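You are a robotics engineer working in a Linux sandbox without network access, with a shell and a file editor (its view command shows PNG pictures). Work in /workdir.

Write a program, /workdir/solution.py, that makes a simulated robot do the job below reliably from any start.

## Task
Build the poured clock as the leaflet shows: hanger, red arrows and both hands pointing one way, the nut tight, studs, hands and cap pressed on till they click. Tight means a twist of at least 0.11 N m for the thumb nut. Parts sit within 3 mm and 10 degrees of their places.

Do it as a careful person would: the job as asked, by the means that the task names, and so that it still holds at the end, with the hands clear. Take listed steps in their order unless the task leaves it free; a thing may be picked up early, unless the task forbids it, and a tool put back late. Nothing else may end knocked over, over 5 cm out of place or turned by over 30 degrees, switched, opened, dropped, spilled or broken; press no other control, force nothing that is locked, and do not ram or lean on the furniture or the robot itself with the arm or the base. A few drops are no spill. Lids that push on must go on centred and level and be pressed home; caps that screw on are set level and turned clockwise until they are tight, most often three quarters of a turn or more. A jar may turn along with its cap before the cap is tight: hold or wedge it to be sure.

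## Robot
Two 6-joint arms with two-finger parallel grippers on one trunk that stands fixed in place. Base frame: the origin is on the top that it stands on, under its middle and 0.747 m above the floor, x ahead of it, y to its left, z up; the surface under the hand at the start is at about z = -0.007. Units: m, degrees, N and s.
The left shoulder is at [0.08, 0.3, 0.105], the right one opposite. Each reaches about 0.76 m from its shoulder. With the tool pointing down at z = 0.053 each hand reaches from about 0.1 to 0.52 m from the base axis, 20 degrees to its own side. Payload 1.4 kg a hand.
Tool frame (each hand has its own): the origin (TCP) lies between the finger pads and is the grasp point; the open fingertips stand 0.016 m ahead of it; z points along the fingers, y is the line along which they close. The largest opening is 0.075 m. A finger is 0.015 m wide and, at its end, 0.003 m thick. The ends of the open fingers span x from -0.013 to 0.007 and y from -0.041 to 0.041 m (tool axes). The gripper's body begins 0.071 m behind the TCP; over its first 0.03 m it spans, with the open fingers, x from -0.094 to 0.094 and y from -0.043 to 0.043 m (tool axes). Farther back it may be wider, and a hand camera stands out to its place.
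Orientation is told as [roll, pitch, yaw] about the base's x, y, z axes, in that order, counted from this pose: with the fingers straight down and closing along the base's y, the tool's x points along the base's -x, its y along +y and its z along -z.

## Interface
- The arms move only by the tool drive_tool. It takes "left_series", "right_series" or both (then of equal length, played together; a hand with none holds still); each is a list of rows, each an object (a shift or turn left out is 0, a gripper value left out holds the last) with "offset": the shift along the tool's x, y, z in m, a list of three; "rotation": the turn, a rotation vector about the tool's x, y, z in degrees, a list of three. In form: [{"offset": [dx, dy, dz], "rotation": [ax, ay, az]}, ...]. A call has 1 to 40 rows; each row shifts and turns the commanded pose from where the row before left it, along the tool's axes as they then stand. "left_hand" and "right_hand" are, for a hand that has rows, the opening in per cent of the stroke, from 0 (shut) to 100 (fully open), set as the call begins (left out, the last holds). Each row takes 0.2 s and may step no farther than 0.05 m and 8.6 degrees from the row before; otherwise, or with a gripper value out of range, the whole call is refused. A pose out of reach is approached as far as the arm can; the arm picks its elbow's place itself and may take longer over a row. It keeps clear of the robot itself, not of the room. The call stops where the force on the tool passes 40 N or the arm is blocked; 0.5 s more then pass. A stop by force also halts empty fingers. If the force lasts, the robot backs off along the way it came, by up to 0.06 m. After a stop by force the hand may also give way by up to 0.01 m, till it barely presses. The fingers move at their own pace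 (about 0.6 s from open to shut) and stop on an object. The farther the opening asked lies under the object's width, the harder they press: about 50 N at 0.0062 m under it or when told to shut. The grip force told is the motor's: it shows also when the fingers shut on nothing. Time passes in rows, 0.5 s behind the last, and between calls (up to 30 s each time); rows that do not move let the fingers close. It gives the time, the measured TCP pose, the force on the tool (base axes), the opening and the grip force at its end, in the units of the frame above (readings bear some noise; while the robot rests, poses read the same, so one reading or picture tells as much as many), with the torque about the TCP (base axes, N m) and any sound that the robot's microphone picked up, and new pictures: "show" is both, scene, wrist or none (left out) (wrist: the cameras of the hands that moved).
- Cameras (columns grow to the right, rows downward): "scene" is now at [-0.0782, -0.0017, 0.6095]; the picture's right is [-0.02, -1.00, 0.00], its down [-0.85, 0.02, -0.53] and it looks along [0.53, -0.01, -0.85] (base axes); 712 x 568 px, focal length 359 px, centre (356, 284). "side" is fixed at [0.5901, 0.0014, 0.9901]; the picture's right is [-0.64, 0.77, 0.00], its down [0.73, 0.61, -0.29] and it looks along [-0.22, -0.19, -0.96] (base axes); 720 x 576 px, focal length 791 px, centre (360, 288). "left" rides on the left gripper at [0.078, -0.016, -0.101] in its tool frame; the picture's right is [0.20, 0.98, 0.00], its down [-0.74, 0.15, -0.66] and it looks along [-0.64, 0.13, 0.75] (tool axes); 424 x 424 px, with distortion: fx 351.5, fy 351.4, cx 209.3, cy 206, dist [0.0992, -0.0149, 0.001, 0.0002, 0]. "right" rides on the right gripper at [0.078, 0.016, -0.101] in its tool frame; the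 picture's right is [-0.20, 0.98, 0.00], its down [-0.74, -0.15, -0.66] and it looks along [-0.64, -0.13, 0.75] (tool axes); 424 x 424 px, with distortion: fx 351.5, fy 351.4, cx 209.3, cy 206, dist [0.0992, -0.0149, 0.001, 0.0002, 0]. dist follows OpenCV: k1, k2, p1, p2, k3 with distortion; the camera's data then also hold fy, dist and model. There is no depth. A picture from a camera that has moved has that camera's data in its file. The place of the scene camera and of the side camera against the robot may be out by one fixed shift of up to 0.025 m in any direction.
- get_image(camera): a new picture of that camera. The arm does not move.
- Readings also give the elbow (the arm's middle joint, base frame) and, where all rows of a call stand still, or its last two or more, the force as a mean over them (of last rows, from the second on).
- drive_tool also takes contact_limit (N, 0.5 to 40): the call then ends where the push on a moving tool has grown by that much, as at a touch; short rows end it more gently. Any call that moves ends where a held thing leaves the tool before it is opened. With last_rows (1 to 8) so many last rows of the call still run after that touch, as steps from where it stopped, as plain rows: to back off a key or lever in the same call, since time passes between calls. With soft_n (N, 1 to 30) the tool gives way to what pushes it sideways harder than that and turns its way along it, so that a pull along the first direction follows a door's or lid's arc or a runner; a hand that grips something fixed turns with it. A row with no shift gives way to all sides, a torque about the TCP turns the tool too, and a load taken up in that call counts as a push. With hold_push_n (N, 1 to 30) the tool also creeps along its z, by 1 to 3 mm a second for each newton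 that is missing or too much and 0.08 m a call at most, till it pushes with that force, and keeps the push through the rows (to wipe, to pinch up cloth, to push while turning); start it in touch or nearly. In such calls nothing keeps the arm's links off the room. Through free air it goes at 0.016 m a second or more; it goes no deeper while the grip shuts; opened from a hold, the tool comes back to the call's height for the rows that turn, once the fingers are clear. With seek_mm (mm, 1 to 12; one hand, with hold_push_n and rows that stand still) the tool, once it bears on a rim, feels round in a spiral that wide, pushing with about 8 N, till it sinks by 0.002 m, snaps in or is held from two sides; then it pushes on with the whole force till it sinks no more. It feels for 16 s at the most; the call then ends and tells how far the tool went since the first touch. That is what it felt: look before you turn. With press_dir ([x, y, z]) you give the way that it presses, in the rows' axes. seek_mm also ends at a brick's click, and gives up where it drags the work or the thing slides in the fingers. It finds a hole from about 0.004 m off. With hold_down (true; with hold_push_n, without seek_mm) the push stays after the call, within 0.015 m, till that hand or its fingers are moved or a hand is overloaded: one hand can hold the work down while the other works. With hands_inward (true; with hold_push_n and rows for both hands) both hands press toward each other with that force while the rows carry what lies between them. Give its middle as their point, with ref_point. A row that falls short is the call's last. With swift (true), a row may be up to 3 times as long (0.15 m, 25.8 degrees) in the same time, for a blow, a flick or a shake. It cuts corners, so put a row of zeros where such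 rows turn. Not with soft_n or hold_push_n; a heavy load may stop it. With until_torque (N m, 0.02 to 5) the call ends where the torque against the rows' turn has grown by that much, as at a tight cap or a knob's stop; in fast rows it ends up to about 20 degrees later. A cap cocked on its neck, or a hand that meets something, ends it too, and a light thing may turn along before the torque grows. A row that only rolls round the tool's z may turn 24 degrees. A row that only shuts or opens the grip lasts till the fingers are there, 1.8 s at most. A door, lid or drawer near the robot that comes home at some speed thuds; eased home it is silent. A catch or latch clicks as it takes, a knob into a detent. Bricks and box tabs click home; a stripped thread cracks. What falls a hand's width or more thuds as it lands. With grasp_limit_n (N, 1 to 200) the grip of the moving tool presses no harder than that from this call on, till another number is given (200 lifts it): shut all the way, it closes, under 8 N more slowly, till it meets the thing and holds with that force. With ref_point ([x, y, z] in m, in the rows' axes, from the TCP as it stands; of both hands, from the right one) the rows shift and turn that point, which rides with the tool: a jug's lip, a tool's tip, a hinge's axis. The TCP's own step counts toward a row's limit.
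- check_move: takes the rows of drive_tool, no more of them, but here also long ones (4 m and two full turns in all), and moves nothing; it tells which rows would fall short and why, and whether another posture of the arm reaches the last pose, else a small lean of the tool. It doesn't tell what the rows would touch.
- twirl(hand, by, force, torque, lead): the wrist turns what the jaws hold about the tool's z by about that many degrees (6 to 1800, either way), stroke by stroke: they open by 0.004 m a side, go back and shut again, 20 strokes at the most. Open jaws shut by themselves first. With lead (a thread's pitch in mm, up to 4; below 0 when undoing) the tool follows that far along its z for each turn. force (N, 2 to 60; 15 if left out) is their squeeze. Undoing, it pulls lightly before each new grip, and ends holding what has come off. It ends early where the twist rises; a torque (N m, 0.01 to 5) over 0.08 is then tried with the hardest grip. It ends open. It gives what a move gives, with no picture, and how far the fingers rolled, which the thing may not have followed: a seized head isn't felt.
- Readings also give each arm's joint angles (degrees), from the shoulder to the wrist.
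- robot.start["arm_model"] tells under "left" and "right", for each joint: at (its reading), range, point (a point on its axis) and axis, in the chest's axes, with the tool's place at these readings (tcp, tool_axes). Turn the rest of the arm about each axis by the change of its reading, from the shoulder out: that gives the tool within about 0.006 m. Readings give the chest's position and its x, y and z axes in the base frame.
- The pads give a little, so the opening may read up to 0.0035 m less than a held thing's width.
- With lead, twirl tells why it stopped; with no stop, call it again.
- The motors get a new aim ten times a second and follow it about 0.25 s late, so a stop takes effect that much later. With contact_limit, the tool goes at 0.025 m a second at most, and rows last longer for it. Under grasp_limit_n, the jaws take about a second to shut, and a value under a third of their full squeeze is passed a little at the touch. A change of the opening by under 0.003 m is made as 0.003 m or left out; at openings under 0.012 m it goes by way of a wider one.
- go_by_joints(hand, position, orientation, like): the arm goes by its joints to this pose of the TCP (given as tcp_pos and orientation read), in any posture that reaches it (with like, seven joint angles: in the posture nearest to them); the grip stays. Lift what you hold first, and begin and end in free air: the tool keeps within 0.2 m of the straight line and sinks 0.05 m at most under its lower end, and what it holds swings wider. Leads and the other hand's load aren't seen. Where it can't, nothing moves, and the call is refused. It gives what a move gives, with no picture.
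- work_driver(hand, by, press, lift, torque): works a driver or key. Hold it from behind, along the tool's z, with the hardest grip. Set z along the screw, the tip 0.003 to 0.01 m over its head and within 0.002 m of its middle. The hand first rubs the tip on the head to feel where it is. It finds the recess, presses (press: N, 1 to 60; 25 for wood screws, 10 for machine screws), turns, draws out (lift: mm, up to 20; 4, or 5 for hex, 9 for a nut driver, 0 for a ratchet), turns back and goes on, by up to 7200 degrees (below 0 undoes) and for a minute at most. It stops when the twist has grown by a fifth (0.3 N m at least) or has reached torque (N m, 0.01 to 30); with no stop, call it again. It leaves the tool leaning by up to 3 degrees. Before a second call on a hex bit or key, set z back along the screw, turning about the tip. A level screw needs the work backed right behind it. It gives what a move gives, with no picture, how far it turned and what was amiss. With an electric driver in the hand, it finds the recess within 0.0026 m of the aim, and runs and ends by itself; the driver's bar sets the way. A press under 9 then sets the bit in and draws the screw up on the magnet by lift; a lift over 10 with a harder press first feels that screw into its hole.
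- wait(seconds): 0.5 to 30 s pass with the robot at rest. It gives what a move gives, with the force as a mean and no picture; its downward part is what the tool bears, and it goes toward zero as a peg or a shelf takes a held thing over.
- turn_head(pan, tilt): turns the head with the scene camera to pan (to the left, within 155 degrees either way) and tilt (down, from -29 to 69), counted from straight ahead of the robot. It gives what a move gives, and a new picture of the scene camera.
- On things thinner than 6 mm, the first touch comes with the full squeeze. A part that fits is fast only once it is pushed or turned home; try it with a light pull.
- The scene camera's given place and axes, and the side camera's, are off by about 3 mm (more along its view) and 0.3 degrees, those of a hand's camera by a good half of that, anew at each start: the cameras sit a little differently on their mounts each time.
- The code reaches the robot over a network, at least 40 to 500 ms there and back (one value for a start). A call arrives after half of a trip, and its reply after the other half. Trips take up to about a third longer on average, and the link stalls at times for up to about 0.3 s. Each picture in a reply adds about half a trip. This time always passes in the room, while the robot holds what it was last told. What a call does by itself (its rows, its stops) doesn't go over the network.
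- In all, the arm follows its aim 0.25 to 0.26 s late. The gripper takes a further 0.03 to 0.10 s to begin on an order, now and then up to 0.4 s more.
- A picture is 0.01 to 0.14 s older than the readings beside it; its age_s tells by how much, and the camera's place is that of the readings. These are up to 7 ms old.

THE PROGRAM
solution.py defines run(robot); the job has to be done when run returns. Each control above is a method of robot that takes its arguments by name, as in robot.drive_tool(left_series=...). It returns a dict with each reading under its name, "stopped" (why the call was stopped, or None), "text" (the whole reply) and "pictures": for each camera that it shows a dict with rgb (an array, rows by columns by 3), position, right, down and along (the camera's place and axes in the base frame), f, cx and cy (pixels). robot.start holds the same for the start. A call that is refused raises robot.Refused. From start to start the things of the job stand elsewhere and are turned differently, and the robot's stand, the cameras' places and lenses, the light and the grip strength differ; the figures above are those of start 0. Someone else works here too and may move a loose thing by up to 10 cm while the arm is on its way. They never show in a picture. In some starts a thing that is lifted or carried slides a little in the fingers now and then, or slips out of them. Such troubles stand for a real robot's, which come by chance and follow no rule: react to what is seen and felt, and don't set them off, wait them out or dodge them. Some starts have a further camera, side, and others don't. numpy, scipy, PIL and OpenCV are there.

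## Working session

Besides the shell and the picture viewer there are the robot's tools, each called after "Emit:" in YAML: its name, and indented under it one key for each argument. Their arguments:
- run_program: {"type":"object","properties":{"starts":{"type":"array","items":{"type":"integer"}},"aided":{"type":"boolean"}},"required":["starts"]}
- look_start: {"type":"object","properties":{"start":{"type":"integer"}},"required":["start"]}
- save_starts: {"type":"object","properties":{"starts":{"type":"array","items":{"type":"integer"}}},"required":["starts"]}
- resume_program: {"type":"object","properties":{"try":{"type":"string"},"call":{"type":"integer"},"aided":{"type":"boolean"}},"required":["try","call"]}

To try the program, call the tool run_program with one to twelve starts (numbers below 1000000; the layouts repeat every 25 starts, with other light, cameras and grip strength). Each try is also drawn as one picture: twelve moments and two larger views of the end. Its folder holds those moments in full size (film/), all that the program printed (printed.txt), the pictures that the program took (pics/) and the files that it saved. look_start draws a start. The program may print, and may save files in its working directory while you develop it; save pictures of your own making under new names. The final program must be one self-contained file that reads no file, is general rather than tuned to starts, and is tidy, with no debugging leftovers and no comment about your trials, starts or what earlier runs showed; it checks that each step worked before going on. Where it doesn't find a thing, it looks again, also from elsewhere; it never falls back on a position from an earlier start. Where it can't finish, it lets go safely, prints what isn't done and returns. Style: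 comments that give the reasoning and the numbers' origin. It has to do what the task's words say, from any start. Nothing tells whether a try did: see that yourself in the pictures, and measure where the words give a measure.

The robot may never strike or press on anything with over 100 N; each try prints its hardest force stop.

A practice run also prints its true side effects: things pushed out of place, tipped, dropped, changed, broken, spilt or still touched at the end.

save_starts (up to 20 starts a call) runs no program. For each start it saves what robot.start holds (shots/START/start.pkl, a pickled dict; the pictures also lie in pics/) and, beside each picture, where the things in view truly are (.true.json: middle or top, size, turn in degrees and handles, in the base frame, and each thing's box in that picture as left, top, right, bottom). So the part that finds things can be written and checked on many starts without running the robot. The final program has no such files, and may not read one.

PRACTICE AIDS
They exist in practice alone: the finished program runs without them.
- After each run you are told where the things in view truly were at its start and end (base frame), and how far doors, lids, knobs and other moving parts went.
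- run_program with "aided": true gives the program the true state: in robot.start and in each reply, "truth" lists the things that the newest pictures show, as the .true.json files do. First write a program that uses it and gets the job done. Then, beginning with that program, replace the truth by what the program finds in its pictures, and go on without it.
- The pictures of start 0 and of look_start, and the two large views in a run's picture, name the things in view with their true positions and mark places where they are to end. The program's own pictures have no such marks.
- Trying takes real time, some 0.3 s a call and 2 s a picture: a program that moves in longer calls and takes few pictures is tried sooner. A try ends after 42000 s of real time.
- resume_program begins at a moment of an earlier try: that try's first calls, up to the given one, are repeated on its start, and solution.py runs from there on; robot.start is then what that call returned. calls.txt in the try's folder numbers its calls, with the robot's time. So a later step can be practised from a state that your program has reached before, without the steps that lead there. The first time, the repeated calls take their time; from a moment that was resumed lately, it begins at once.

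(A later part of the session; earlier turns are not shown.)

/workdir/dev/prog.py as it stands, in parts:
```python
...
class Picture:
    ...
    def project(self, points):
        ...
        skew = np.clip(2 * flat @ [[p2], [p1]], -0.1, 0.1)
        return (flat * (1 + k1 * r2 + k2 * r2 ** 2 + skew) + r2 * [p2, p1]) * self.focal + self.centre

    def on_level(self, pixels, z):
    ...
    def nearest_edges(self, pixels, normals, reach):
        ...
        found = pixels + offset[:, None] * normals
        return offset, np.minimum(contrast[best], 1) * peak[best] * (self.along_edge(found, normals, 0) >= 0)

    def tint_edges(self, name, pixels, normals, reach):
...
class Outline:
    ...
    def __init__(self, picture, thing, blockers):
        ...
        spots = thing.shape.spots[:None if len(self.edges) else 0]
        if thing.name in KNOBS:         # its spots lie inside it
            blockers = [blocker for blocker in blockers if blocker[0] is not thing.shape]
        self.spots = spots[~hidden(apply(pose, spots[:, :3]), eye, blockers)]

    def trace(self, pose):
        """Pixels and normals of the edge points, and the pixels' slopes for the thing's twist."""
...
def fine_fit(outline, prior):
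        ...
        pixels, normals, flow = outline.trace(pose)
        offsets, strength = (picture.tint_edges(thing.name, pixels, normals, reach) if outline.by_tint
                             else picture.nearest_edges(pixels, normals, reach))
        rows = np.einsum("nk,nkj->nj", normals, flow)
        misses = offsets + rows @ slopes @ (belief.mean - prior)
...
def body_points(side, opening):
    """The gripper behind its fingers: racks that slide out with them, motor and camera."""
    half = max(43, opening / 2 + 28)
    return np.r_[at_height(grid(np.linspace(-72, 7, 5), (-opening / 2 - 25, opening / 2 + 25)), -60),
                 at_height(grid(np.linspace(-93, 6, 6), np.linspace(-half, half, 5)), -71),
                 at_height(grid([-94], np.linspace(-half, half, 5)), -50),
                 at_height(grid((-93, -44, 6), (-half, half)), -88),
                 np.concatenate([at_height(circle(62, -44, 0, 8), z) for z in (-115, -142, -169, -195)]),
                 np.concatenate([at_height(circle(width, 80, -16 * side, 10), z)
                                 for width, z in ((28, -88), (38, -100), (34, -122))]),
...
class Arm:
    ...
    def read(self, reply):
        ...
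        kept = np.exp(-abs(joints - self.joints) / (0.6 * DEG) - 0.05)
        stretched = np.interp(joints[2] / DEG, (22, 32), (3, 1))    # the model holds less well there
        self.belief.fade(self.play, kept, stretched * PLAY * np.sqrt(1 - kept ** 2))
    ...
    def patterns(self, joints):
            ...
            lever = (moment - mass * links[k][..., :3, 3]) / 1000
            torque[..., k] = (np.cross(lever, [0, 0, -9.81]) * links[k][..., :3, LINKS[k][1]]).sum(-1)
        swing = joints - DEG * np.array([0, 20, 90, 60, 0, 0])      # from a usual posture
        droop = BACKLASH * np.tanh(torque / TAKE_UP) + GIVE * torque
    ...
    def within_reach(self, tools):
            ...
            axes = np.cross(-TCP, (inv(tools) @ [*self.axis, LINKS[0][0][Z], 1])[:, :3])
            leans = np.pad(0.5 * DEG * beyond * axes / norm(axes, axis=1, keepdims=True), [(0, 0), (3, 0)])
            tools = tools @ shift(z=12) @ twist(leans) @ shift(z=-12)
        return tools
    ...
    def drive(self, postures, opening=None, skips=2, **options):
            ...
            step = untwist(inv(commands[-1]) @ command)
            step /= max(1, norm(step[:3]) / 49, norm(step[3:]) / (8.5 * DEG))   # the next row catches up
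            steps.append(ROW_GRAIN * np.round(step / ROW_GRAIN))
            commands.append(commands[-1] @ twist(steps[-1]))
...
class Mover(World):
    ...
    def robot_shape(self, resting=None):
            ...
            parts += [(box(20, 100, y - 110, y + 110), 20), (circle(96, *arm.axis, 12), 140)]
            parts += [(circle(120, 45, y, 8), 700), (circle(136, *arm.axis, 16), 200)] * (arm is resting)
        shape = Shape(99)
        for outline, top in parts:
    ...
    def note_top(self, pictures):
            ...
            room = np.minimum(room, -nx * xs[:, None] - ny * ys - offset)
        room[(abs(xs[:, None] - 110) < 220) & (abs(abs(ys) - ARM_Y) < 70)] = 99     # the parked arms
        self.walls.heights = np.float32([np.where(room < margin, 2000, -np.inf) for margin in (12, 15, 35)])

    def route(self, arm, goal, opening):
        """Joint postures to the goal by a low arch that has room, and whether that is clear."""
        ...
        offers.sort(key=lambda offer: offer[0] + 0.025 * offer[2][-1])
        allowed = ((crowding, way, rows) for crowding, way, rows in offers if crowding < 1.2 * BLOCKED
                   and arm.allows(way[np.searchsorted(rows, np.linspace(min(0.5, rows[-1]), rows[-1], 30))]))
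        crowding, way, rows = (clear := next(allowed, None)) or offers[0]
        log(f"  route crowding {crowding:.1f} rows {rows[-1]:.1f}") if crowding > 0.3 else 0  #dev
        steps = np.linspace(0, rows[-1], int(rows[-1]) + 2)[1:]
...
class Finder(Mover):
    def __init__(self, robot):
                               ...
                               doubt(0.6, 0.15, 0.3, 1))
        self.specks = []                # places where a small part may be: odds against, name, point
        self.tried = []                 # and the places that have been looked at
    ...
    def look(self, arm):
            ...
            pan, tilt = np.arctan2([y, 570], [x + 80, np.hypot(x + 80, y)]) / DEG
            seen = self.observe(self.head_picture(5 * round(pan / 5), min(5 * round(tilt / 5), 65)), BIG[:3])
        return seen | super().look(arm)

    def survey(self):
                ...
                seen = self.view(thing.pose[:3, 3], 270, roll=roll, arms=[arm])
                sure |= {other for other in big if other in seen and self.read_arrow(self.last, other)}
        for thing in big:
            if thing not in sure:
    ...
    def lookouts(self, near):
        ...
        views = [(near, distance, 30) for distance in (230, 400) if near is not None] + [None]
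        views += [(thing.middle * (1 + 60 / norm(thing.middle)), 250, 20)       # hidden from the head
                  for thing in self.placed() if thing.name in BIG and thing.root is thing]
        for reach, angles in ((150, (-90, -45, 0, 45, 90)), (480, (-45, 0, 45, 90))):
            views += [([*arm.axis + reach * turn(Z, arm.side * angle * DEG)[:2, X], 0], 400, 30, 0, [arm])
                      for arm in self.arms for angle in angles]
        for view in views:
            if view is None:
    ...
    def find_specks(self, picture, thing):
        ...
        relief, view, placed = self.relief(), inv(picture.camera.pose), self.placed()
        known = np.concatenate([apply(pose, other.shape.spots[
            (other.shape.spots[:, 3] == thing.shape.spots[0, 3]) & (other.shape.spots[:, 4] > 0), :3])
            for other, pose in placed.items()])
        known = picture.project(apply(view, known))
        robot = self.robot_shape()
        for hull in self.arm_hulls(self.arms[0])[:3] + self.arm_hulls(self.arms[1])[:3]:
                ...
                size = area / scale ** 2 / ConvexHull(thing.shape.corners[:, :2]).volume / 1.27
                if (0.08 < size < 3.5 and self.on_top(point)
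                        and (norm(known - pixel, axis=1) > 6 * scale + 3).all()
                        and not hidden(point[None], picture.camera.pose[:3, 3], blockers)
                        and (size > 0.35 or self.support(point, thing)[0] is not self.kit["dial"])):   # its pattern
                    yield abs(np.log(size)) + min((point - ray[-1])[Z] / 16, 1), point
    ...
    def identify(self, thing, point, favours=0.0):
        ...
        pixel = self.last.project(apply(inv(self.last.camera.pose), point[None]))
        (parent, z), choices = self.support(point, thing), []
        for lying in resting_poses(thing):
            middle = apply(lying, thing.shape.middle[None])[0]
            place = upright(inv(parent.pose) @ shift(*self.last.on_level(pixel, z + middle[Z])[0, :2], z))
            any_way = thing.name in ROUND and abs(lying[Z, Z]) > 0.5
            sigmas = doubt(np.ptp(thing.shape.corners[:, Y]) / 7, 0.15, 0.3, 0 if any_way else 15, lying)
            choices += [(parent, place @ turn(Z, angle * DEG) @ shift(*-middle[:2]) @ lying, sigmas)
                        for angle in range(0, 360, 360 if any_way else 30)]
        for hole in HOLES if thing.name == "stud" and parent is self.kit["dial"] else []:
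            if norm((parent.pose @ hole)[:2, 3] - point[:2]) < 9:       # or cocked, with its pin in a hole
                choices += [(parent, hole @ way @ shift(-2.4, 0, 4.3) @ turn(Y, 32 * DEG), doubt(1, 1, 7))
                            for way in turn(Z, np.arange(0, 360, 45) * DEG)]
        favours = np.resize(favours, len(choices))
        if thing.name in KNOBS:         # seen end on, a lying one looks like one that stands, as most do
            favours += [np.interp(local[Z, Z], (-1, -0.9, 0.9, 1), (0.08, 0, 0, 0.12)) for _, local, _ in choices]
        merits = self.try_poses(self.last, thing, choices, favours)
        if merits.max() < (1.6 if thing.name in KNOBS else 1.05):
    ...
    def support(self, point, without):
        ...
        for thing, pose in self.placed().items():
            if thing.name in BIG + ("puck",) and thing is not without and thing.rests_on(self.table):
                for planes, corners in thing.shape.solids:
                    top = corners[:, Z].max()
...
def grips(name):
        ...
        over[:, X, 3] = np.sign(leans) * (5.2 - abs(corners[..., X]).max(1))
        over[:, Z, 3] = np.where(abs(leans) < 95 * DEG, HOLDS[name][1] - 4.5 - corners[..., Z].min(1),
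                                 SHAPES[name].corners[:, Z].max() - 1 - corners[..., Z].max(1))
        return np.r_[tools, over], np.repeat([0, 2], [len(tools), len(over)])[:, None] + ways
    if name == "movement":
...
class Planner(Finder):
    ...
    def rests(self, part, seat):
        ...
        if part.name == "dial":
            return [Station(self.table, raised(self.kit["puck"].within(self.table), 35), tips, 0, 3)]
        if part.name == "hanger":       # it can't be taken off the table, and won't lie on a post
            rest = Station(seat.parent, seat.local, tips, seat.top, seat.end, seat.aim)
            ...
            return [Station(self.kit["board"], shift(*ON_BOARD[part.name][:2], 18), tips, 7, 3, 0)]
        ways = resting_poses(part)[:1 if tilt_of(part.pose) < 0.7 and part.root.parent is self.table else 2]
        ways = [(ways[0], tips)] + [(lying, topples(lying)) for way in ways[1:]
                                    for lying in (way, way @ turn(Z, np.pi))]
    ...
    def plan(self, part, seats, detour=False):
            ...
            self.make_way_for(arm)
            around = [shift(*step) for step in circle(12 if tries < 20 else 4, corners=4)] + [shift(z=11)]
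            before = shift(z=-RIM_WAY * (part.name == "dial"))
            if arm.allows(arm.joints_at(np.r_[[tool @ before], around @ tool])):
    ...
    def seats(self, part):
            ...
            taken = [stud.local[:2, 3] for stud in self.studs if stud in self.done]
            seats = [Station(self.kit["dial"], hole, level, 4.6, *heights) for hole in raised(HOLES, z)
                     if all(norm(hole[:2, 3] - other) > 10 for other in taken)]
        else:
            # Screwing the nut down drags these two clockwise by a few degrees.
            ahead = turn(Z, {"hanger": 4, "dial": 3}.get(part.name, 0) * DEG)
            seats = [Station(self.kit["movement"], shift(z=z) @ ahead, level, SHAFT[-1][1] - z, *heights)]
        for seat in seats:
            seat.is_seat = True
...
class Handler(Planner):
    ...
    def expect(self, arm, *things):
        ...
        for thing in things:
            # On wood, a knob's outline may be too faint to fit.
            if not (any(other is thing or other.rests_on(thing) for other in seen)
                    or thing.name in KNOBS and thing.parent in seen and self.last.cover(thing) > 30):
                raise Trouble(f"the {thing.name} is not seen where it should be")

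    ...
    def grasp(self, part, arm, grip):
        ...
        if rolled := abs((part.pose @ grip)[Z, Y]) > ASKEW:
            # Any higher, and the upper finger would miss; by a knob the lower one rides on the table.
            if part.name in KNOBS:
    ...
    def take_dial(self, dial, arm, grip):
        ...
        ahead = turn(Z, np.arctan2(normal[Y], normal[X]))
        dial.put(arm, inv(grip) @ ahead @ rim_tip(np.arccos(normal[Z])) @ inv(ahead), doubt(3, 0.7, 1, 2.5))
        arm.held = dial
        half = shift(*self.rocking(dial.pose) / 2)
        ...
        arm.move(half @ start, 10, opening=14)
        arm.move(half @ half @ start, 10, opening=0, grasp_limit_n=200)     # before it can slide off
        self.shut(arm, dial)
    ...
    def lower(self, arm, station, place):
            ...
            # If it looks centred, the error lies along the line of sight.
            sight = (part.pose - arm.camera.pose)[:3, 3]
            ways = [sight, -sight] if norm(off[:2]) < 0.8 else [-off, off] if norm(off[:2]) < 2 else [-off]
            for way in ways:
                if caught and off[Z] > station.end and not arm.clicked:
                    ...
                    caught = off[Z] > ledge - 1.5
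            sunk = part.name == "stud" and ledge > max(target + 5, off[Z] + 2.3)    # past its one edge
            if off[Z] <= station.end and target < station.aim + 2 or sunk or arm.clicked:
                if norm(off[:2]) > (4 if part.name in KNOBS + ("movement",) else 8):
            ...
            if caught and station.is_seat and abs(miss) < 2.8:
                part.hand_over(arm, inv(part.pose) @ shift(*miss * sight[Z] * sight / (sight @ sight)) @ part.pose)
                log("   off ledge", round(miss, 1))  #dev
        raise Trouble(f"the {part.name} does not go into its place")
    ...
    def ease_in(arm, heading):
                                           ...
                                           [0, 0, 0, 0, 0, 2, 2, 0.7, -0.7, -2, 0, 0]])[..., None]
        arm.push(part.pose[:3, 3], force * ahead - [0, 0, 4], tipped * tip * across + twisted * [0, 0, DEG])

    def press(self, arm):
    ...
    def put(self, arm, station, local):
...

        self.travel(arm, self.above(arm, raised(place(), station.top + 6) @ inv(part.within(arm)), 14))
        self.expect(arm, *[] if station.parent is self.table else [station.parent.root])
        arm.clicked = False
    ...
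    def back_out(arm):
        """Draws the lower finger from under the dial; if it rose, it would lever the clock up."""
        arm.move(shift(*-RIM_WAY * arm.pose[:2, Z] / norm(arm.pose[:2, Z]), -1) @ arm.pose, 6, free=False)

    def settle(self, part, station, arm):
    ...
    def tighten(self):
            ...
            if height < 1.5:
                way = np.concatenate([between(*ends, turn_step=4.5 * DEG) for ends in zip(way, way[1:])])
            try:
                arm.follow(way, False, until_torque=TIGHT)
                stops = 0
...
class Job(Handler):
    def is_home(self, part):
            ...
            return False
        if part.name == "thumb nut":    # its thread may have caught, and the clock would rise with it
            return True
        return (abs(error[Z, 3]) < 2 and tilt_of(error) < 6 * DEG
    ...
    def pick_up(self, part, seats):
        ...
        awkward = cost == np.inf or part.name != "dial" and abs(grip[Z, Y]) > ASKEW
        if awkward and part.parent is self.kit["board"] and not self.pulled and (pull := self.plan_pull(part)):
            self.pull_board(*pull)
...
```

```bash
cd /workdir/dev && ./E <<'X'
from ed import *
sub('d_vision',
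'''        return (flat * (1 + k1 * r2 + k2 * r2 ** 2 + skew) + r2 * [p2, p1]) * self.focal + self.centre
''','''        bent = flat * (1 + k1 * r2 + k2 * r2 ** 2 + skew) + r2 * [p2, p1]
        return bent * self.focal + self.centre
''',
'''        return offset, np.minimum(contrast[best], 1) * peak[best] * (self.along_edge(found, normals, 0) >= 0)
''','''        in_view = self.along_edge(found, normals, 0) >= 0
        return offset, np.minimum(contrast[best], 1) * peak[best] * in_view
''',
'''        offsets, strength = (picture.tint_edges(thing.name, pixels, normals, reach) if outline.by_tint
                             else picture.nearest_edges(pixels, normals, reach))
''','''        if outline.by_tint:
            offsets, strength = picture.tint_edges(thing.name, pixels, normals, reach)
        else:
            offsets, strength = picture.nearest_edges(pixels, normals, reach)
''')
sub('e_arm',
'''    half = max(43, opening / 2 + 28)
    return np.r_[at_height(grid(np.linspace(-72, 7, 5), (-opening / 2 - 25, opening / 2 + 25)), -60),
''','''    rack, half = opening / 2 + 25, max(43, opening / 2 + 28)
    motor = np.concatenate([at_height(circle(62, -44, 0, 8), z) for z in (-115, -142, -169, -195)])
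    return np.r_[at_height(grid(np.linspace(-72, 7, 5), (-rack, rack)), -60),
''',
'''                 np.concatenate([at_height(circle(62, -44, 0, 8), z) for z in (-115, -142, -169, -195)]),
''','''                 motor,
''',
"(3, 1))    # the model holds less well there","(3, 1))    # the model is poorer there",
'''            torque[..., k] = (np.cross(lever, [0, 0, -9.81]) * links[k][..., :3, LINKS[k][1]]).sum(-1)
''','''            axis = links[k][..., :3, LINKS[k][1]]
            torque[..., k] = (np.cross(lever, [0, 0, -9.81]) * axis).sum(-1)
''',
'''            leans = np.pad(0.5 * DEG * beyond * axes / norm(axes, axis=1, keepdims=True), [(0, 0), (3, 0)])
''','''            axes /= norm(axes, axis=1, keepdims=True)
            leans = np.pad(0.5 * DEG * beyond * axes, [(0, 0), (3, 0)])
''',
'''            step /= max(1, norm(step[:3]) / 49, norm(step[3:]) / (8.5 * DEG))   # the next row catches up
''','''            # A row that would be too long is cut; the next one catches up.
            step /= max(1, norm(step[:3]) / 49, norm(step[3:]) / (8.5 * DEG))
''')
sub('f_world',
'''            thing.loosen([0.5, 0.2, 0.5, 2 * DEG, 6 * DEG, 2 * DEG], thing.parent.pose @ shift(z=12))
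''','''            pads = thing.parent.pose @ shift(z=12)
            thing.loosen([0.5, 0.2, 0.5, 2 * DEG, 6 * DEG, 2 * DEG], pads)
''',
'''        choices = [(self.table, inv(floor) @ pose, sigmas) for pose in self.guesses(picture, thing, z)]
''','''        choices = [(self.table, inv(floor) @ pose, sigmas)
                   for pose in self.guesses(picture, thing, z)]
''')
sub('g_motion',
'''            parts += [(circle(120, 45, y, 8), 700), (circle(136, *arm.axis, 16), 200)] * (arm is resting)
''','''            if arm is resting:
                parts += [(circle(120, 45, y, 8), 700), (circle(136, *arm.axis, 16), 200)]
''',
'''        room[(abs(xs[:, None] - 110) < 220) & (abs(abs(ys) - ARM_Y) < 70)] = 99     # the parked arms
        self.walls.heights = np.float32([np.where(room < margin, 2000, -np.inf) for margin in (12, 15, 35)])
''','''        room[(abs(xs[:, None] - 110) < 220) & (abs(abs(ys) - ARM_Y) < 70)] = 99    # the parked arms
        self.walls.heights = np.float32([np.where(room < margin, 2000, -np.inf)
                                         for margin in (12, 15, 35)])
''',
'''        allowed = ((crowding, way, rows) for crowding, way, rows in offers if crowding < 1.2 * BLOCKED
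                   and arm.allows(way[np.searchsorted(rows, np.linspace(min(0.5, rows[-1]), rows[-1], 30))]))
        crowding, way, rows = (clear := next(allowed, None)) or offers[0]
''','''
        def is_clear(offer):
            crowding, way, rows = offer
            samples = np.searchsorted(rows, np.linspace(min(0.5, rows[-1]), rows[-1], 30))
            return crowding < 1.2 * BLOCKED and arm.allows(way[samples])

        crowding, way, rows = (clear := next(filter(is_clear, offers), None)) or offers[0]
''')
sub('h_search',
"# places where a small part may be: odds against, name, point","# where small parts may be: odds against, name, point",
'''            seen = self.observe(self.head_picture(5 * round(pan / 5), min(5 * round(tilt / 5), 65)), BIG[:3])
''','''            picture = self.head_picture(5 * round(pan / 5), min(5 * round(tilt / 5), 65))
            seen = self.observe(picture, BIG[:3])
''',
'''                sure |= {other for other in big if other in seen and self.read_arrow(self.last, other)}
''','''                sure |= {other for other in big if self.is_shown(other, seen)}
''',
"250, 20)       # hidden from the head","250, 20)    # hidden from the head",
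'''            views += [([*arm.axis + reach * turn(Z, arm.side * angle * DEG)[:2, X], 0], 400, 30, 0, [arm])
                      for arm in self.arms for angle in angles]
''','''            for arm, angle in itertools.product(self.arms, angles):
                spot = arm.axis + reach * turn(Z, arm.side * angle * DEG)[:2, X]
                views.append(([*spot, 0], 400, 30, 0, [arm]))
''',
'''        known = np.concatenate([apply(pose, other.shape.spots[
            (other.shape.spots[:, 3] == thing.shape.spots[0, 3]) & (other.shape.spots[:, 4] > 0), :3])
            for other, pose in placed.items()])
        known = picture.project(apply(view, known))
''','''        colour, known = thing.shape.spots[0, 3], []
        for other, pose in placed.items():
            spots = other.shape.spots
            known.append(apply(pose, spots[(spots[:, 3] == colour) & (spots[:, 4] > 0), :3]))
        known = picture.project(apply(view, np.concatenate(known)))
''',
'''                if (0.08 < size < 3.5 and self.on_top(point)
''','''                # On the dial, the smallest patches are its pattern.
                if (0.08 < size < 3.5 and self.on_top(point)
''',
'''is not self.kit["dial"])):   # its pattern''','''.name != "dial")):''',
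'''self.support(point, thing)[0] .name''','''self.support(point, thing)[0].name''',
'''            place = upright(inv(parent.pose) @ shift(*self.last.on_level(pixel, z + middle[Z])[0, :2], z))
            any_way = thing.name in ROUND and abs(lying[Z, Z]) > 0.5
            sigmas = doubt(np.ptp(thing.shape.corners[:, Y]) / 7, 0.15, 0.3, 0 if any_way else 15, lying)
''','''            spot = self.last.on_level(pixel, z + middle[Z])[0, :2]
            place = upright(inv(parent.pose) @ shift(*spot, z))
            any_way = thing.name in ROUND and abs(lying[Z, Z]) > 0.5
            sigmas = doubt(length / 7, 0.15, 0.3, 0 if any_way else 15, lying)
''',
'''        (parent, z), choices = self.support(point, thing), []
''','''        (parent, z), choices = self.support(point, thing), []
        length = np.ptp(thing.shape.corners[:, Y])
''',
'''        for hole in HOLES if thing.name == "stud" and parent is self.kit["dial"] else []:
            if norm((parent.pose @ hole)[:2, 3] - point[:2]) < 9:       # or cocked, with its pin in a hole
                choices += [(parent, hole @ way @ shift(-2.4, 0, 4.3) @ turn(Y, 32 * DEG), doubt(1, 1, 7))
                            for way in turn(Z, np.arange(0, 360, 45) * DEG)]
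''','''        for hole in HOLES if thing.name == "stud" and parent is self.kit["dial"] else []:
            if norm((parent.pose @ hole)[:2, 3] - point[:2]) < 9:
                cocked = shift(-2.4, 0, 4.3) @ turn(Y, 32 * DEG)        # with its pin in the hole
                choices += [(parent, hole @ way @ cocked, doubt(1, 1, 7))
                            for way in turn(Z, np.arange(0, 360, 45) * DEG)]
''',
'''        if thing.name in KNOBS:         # seen end on, a lying one looks like one that stands, as most do
            favours += [np.interp(local[Z, Z], (-1, -0.9, 0.9, 1), (0.08, 0, 0, 0.12)) for _, local, _ in choices]
''','''        if thing.name in KNOBS:
            # Seen end on, one that lies looks like one that stands, as most of them do.
            ups = [local[Z, Z] for _, local, _ in choices]
            favours += np.interp(ups, (-1, -0.9, 0.9, 1), (0.08, 0, 0, 0.12))
''',
'''            if thing.name in BIG + ("puck",) and thing is not without and thing.rests_on(self.table):
''','''            if thing.name in (*BIG, "puck") and thing is not without and thing.rests_on(self.table):
''')
sub('i_planning',
'''        over[:, Z, 3] = np.where(abs(leans) < 95 * DEG, HOLDS[name][1] - 4.5 - corners[..., Z].min(1),
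''','''        over[:, Z, 3] = np.where(abs(leans) < 95 * DEG,
                                 HOLDS[name][1] - 4.5 - corners[..., Z].min(1),
''',
'''            return [Station(self.table, raised(self.kit["puck"].within(self.table), 35), tips, 0, 3)]
''','''            on_puck = raised(self.kit["puck"].within(self.table), 35)
            return [Station(self.table, on_puck, tips, 0, 3)]
''',
'''        ways = resting_poses(part)[:1 if tilt_of(part.pose) < 0.7 and part.root.parent is self.table else 2]
''','''        stands = tilt_of(part.pose) < 0.7 and part.root.parent is self.table
        ways = resting_poses(part)[:1 if stands else 2]
''',
'''            around = [shift(*step) for step in circle(12 if tries < 20 else 4, corners=4)] + [shift(z=11)]
''','''            steps = circle(12 if tries < 20 else 4, corners=4)
            around = [shift(*step) for step in steps] + [shift(z=11)]
''',
'''            seats = [Station(self.kit["dial"], hole, level, 4.6, *heights) for hole in raised(HOLES, z)
                     if all''','''            seats = [Station(self.kit["dial"], hole, level, 4.6, *heights)
                     for hole in raised(HOLES, z)
                     if all''',
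'''            ahead = turn(Z, {"hanger": 4, "dial": 3}.get(part.name, 0) * DEG)
            seats = [Station(self.kit["movement"], shift(z=z) @ ahead, level, SHAFT[-1][1] - z, *heights)]
''','''            local = shift(z=z) @ turn(Z, {"hanger": 4, "dial": 3}.get(part.name, 0) * DEG)
            seats = [Station(self.kit["movement"], local, level, SHAFT[-1][1] - z, *heights)]
''')
sub('j_handling',
'''            # On wood, a knob's outline may be too faint to fit.
            if not (any(other is thing or other.rests_on(thing) for other in seen)
                    or thing.name in KNOBS and thing.parent in seen and self.last.cover(thing) > 30):
''','''            if any(other is thing or other.rests_on(thing) for other in seen):
                continue
            # On wood, a knob's outline may be too faint to fit.
            if not (thing.name in KNOBS and thing.parent in seen and self.last.cover(thing) > 30):
''',
"# Any higher, and the upper finger would miss; by a knob the lower one rides on the table.",
"# Any higher, the upper finger would miss; by a knob the lower one rides on the table.",
'''        dial.put(arm, inv(grip) @ ahead @ rim_tip(np.arccos(normal[Z])) @ inv(ahead), doubt(3, 0.7, 1, 2.5))
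''','''        rocked = ahead @ rim_tip(np.arccos(normal[Z])) @ inv(ahead)
        dial.put(arm, inv(grip) @ rocked, doubt(3, 0.7, 1, 2.5))
''',
"grasp_limit_n=200)     # before it can slide off","grasp_limit_n=200)     # before it slides off",
'''            sight = (part.pose - arm.camera.pose)[:3, 3]
            ways = [sight, -sight] if norm(off[:2]) < 0.8 else [-off, off] if norm(off[:2]) < 2 else [-off]
''','''            sight, aside = (part.pose - arm.camera.pose)[:3, 3], norm(off[:2])
            ways = [sight, -sight] if aside < 0.8 else [-off, off] if aside < 2 else [-off]
''',
'''            sunk = part.name == "stud" and ledge > max(target + 5, off[Z] + 2.3)    # past its one edge
''','''            # A stud has but one edge to get past.
            sunk = part.name == "stud" and ledge > max(target + 5, off[Z] + 2.3)
''',
'''                part.hand_over(arm, inv(part.pose) @ shift(*miss * sight[Z] * sight / (sight @ sight)) @ part.pose)
''','''                farther = shift(*miss * sight[Z] * sight / (sight @ sight))
                part.hand_over(arm, inv(part.pose) @ farther @ part.pose)
''',
'''        arm.push(part.pose[:3, 3], force * ahead - [0, 0, 4], tipped * tip * across + twisted * [0, 0, DEG])
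''','''        turns = tipped * tip * across + twisted * [0, 0, DEG]
        arm.push(part.pose[:3, 3], force * ahead - [0, 0, 4], turns)
''',
'''        self.travel(arm, self.above(arm, raised(place(), station.top + 6) @ inv(part.within(arm)), 14))
''','''        over = raised(place(), station.top + 6) @ inv(part.within(arm))
        self.travel(arm, self.above(arm, over, 14))
''',
'''        arm.move(shift(*-RIM_WAY * arm.pose[:2, Z] / norm(arm.pose[:2, Z]), -1) @ arm.pose, 6, free=False)
''','''        ahead = arm.pose[:2, Z] / norm(arm.pose[:2, Z])
        arm.move(shift(*-RIM_WAY * ahead, -1) @ arm.pose, 6, free=False)
''',
'''                way = np.concatenate([between(*ends, turn_step=4.5 * DEG) for ends in zip(way, way[1:])])
''','''                way = np.concatenate([between(*ends, turn_step=4.5 * DEG)
                                      for ends in zip(way, way[1:])])
''')
sub('k_job',
'''        if part.name == "thumb nut":    # its thread may have caught, and the clock would rise with it
''','''        if part.name == "thumb nut":    # if its thread has caught, the clock would rise with it
''',
'''        if awkward and part.parent is self.kit["board"] and not self.pulled and (pull := self.plan_pull(part)):
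''','''        may_pull = part.parent is self.kit["board"] and not self.pulled
        if awkward and may_pull and (pull := self.plan_pull(part)):
''',
'''                        if abs(arm.pose[Z, Y]) > 0.7 and norm(self.kit["dial"].middle - arm.pose[:3, 3]) < 100:
''','''                        at_dial = norm(self.kit["dial"].middle - arm.pose[:3, 3]) < 100
                        if at_dial and abs(arm.pose[Z, Y]) > 0.7:
''')
X
cd /workdir/src && grep -n -v "#dev" *.py | awk '{s=$0; sub(/^[^:]*:[0-9]+:/,"",s); if (length(s)>100) print}'; cat c_belief.py | sed -n 40,111p; sed -n 1,60p f_world.py
```

```text
g_motion.py:136:            rows = np.r_[0, np.cumsum(np.maximum(norm(np.diff(tools[:, :3, 3], axis=0), axis=1) / 36,
        self.cov = (cov + cov.T) / 2


class Frame:
    """A pose that is known, with some doubt, relative to a parent frame."""

    def __init__(self, belief, parent, local, sigmas):
        self.belief, self.parent, self.local = belief, parent, local
        self.index = belief.add(sigmas)

    def state(self):
        """The pose in base axes and its twist for a change of each unknown."""
        if self.parent:
            base, slopes = self.parent.state()
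        else:
            base, slopes = np.eye(4), np.zeros((6, len(self.belief.mean)))
        error = self.belief.mean[self.index]
        slopes[:, self.index] = adjoint(base @ self.local @ shift(*error[:3]))
        return base @ self.local @ twist(error), slopes

    @property
    def pose(self):
        return self.state()[0]

    def seen_from(self, other):
        """The pose in the other's axes, with the slopes in its own."""
        (pose, slopes), (base, base_slopes) = self.state(), other.state()
        return inv(base) @ pose, adjoint(inv(pose)) @ (slopes - base_slopes)

    def within(self, other):
        return inv(other.pose) @ self.pose

    def put(self, parent, local, sigmas):
        """Forgets where it was."""
        self.parent, self.local = parent, local
        self.belief.fade(self.index, 0, sigmas)

    def loosen(self, sigmas, axes=None):
        """Adds doubt along its own axes, or along those of another pose."""
        modes = adjoint(np.eye(4) if axes is None else inv(self.pose) @ axes) * sigmas
        self.belief.cov = self.belief.cov.copy()
        self.belief.cov[np.ix_(self.index, self.index)] += modes @ modes.T

    def hand_over(self, parent, step=np.eye(4)):
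        """From now on it moves with another parent; what is known of it is kept. A step in
        its own axes corrects a pose that was taken for a look-alike."""
        local, slopes = self.seen_from(parent)
        self.parent, self.local = parent, local @ step
        change = np.eye(len(self.belief.mean))
        change[self.index] = adjoint(inv(step)) @ slopes
        self.belief.cov = change @ self.belief.cov @ change.T
        self.belief.mean = self.belief.mean.copy()
        self.belief.mean[self.index] = 0


class Thing(Frame):
    def __init__(self, belief, name, shape):
        super().__init__(belief, None, np.eye(4), doubt())
        self.name, self.shape = name, shape

    @property
    def middle(self):
        return apply(self.pose, self.shape.middle[None])[0]

    @property
    def root(self):
        """The lowest thing of the pile that this one is part of."""
        return self.parent.root if isinstance(self.parent, Thing) else self

    def rests_on(self, other):
        parent = self.parent
        return parent is other or isinstance(parent, Thing) and parent.rests_on(other)
# ------------------------------------------------------------------ the table and what is on it

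class World:
    """Keeps track of the things by the cameras."""

    def __init__(self, robot):
        self.robot = robot
        self.belief = belief = Belief()
        self.random = np.random.default_rng(0)
        self.arms = [Arm(robot, belief, name) for name in ("left", "right")]
        self.table = Frame(belief, None, shift(z=-5), doubt(z=4))
        # The head camera is out by one shift of up to 25 mm, and sits loosely on its mount.
        self.head = Frame(belief, Frame(belief, None, np.eye(4), doubt(10, 10)), np.eye(4),
                          doubt(2, 4, 0.25, 0.25))
        self.things = []
        self.reference = {}             # the table's colour in each camera's pictures
        self.sought = None              # a thing that may have been pushed or dropped
        self.sides = None               # the equations of the green top's edges

    def new(self, name):
        self.things.append(Thing(self.belief, name, SHAPES[name]))
        return self.things[-1]

    def placed(self):
        return {thing: thing.pose for thing in self.things
                if thing.rests_on(self.table) or isinstance(thing.parent, Arm)}

    def on_top(self, points):
        """Which points are over the green top, give or take the head camera's shift. What lies
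        on the next top is someone else's, so no arm is sent there."""
        return (np.asarray(points)[..., :2] @ self.sides[:, :2].T + self.sides[:, 2]).max(-1) < 30

    def picture(self, arm=None, data=None):
        """A picture of an arm's camera or of the head's, with the robot masked out."""
        name = arm.name if arm else "scene"
        data = data or self.robot.get_image(camera=name)["pictures"][name]
        seen = self.reference.setdefault(name, [])
        if (colour := table_colour(data["rgb"])) is not None:
            seen.append(colour)
        reference = np.median(seen, 0) if seen else np.array([-0.08, -0.18, 4.8])
        if arm:
            picture = Picture(data, arm.camera, reference)
            picture.clear[345:] = 0             # the gripper's body fills these rows
            hulls = apply(inv(arm.camera.within(arm)), finger_hulls(arm.opening, 1))
        else:
            head = copy.copy(self.head)         # shares the unknowns, keeps this picture's pose
            head.local = shift(*np.multiply(data["position"], 1000))
            head.local[:3, :3] = Rotation.from_matrix(np.transpose(
                [data["right"], data["down"], data["along"]])).as_matrix()
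            picture = Picture(data, head, reference)
            hulls = [apply(inv(head.pose), hull) for each in self.arms
                     for hull in self.arm_hulls(each)]
        for hull in hulls:
            picture.fill(picture.clear, hull, 0)
        return picture

    @staticmethod
    def arm_hulls(arm):
        links = arm.base @ link_poses(arm.side, arm.true_joints)
        half = max(43, arm.opening / 2 + 28)
```

```bash
cd /workdir/dev && ./E <<'X'
from ed import *
sub('g_motion',
'''            rows = np.r_[0, np.cumsum(np.maximum(norm(np.diff(tools[:, :3, 3], axis=0), axis=1) / 36,
                                                 swing.magnitude() / (7 * DEG)) + 1e-9)]
''','''            steps = norm(np.diff(tools[:, :3, 3], axis=0), axis=1)
            rows = np.r_[0, np.cumsum(np.maximum(steps / 36, swing.magnitude() / (7 * DEG)) + 1e-9)]
''')
X
python build.py final && python lint.py; rm -f resume.txt; python build.py run; find /workdir -type f | wc -l; cat hooks.py | head -80
```

```text
unused globals ['_', 'run']
unused methods []
attrs never read []
unknown attrs ['copy']
2733 lines; >100: []
4754
# ---- dev hooks
import pickle,os,time,json,traceback,sys
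np.set_printoptions(suppress=True,linewidth=200,precision=2)
cv2.setNumThreads(1)
class DEV: out=None;save=False;npic=0;last=None;ov=None;truth={};robot=None;line='';patience=3;F=12;until=None;t0=time.time()
def log(*a):
    flush_picture()
    if DEV.out: print(*a,file=DEV.out,flush=True)
def flush_picture():
    if DEV.line and DEV.out: print(f'   p{DEV.npic}:'+DEV.line,file=DEV.out,flush=True)
    if DEV.line and DEV.save and DEV.ov is not None: cv2.imwrite(f'ov/{DEV.npic:03d}.jpg',DEV.ov,[cv2.IMWRITE_JPEG_QUALITY,88])
    DEV.line=''
def log_picture(world,picture):
    if picture is DEV.last: return
    flush_picture();DEV.last=picture;DEV.npic+=1;DEV.line=' '
    DEV.ov=cv2.resize(picture.rgb[...,::-1],None,fx=2,fy=2,interpolation=cv2.INTER_CUBIC)
    if DEV.save:
        os.makedirs('ov',exist_ok=True);arm=[a for a in world.arms if a.camera is picture.camera]
        pickle.dump((world,arm[0] if arm else None,DEV.robot.data[id(picture.rgb)]),open(f'ov/{DEV.npic:03d}.pkl','wb'))
def log_fit(picture,outline,share,colour,merit,mean,cov):
    t=outline.thing;d=t.belief.mean-mean;s=np.sqrt(np.diag(cov))+1e-9;m=np.sqrt(abs((d/s)@np.linalg.solve(cov/np.outer(s,s)+1e-9*np.eye(len(d)),d/s)))
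    DEV.line+=f" {t.name[:4]}{'' if merit else '!'}({len(outline.edges)} {share:.2f} {colour:.1f} m{m:.1f})"
    if DEV.ov is not None and picture is DEV.last:
        for u in outline.trace(t.within(picture.camera))[0]:
            if abs(u).max()<2000: cv2.circle(DEV.ov,tuple(np.round(((u+.5)*2-.5)*16).astype(int)),13,(0,255,0) if merit else (255,0,255),-1,cv2.LINE_AA,4)
def extras(r): return {k:v for k,v in r.items() if not k.startswith(('left_','right_','chest','head','left j','right j')) and k not in('stopped','text','time','truth','pictures')}
def log_move(arm,n,options,r):
    if DEV.save:
        with open('moves.pkl','ab') as f: pickle.dump(dict(n=DEV.robot.n,rows=n,side=arm.side,aim=arm.aim,slack=arm.slack,cmd=joints_for(arm.side,arm.command),q=arm.joints,F=r[arm.name+'_ft_force'],T=r[arm.name+'_wrist_torque'],trim=arm.trim,t=r['time'],stopped=r['stopped']),f)
    o={k:v for k,v in options.items() if k!='show'}
    log(f"  c{DEV.robot.n} {arm.name[0]} {n}r at",arm.pose[:3,3].round(1),'lag',(arm.command[:3,3]-arm.reading[:3,3]).round(1),'F',np.array(r[arm.name+'_ft_force']).round(0),f'op {arm.opening:.1f}',o or '',r['stopped'] or '',extras(r) or '')
class Proxy:
    def __init__(s,r): s.r=r;s.start=r.start;s.Refused=r.Refused;s.n=0;s.data={};s.note(r.start)
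    def __reduce__(s): return (the_robot,())
    def note(s,r):
        for p in (r.get('pictures') or {}).values(): s.data[id(p['rgb'])]=p
        while len(s.data)>12: s.data.pop(next(iter(s.data)))
        if r.get('truth'): DEV.truth=r['truth']
    def __getattr__(s,k):
        f=getattr(s.r,k)
        def g(**a):
            s.n+=1;r=f(**a);s.note(r);return r
        return g
def the_robot(): return DEV.robot
def log_truth(*things):
    for t in things:
        c=[o for o in DEV.truth if o['name'].endswith(t.name)]
        if c:
            p=apply(t.pose,(t.shape.corners.min(0)+t.shape.corners.max(0))[None]/2)[0];o=min(c,key=lambda o:norm(np.array(o['centre'])*1e3-p))
            log('   TRUE',t.name,np.array(o['centre'])*1e3,'z',np.array(o['foot_top_z'])*1e3,'yaw',o['yaw'],'tilt',o.get('tilt'),'| est',p.round(1),f'yaw {yaw_of(t.pose)/DEG:.1f} tilt {tilt_of(t.pose)/DEG:.1f}')
def checkpoint(job,tag):
    log(f'== {tag} call {DEV.robot.n} real {time.time()-DEV.t0:.0f}s cpu {time.process_time():.0f}s')
    os.makedirs('ck',exist_ok=True);pickle.dump((job,DEV.npic),open(f'ck/{DEV.robot.n}.pkl','wb'))
def upgrade(job):
    for t in job.things: t.shape=SHAPES[t.name]
    job.__dict__.setdefault('pulled',False);job.__dict__.setdefault('sought',None)
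    for o in [job]+job.arms: o.robot=DEV.robot
    if not hasattr(job,'walls'): job.walls=Relief(-np.inf);job.walls.heights[:,job.beyond_walls]=2000
    return job
Relief.__getstate__=lambda s:np.packbits(s.heights>1000)
Relief.__setstate__=lambda s,b:setattr(s,'heights',np.float32(np.where(np.unpackbits(b).reshape(3,*Relief.SIZE),2000,-np.inf)))
def dev_run(robot):
    DEV.robot=Proxy(robot);DEV.out=open('log.txt','w');DEV.save=True;job=None
    if robot.start.get('time',1)>0.5:
        import types;sys.modules['ck']=types.SimpleNamespace(NoRobot=type('N',(),{}))
        tr,n=open('/workdir/dev/resume.txt').read().split();DEV.robot.n=int(n);job,DEV.npic=pickle.load(open(f'/workdir/runs/{tr}/ck/{n}.pkl','rb'))
        upgrade(job)
    try: main(DEV.robot,job)
    except Exception: log(traceback.format_exc());print("CRASH",traceback.format_exc()[-100:])
    log('end',DEV.robot.n,'calls',DEV.npic,'pictures',f'real {time.time()-DEV.t0:.0f}s cpu {time.process_time():.0f}s')
def main(robot,job):
    (job or Job(robot)).build()
Job.__getstate__=lambda s:{**s.__dict__,'last':None}
Thing.__getstate__=lambda s:{**s.__dict__,'shape':None}
```

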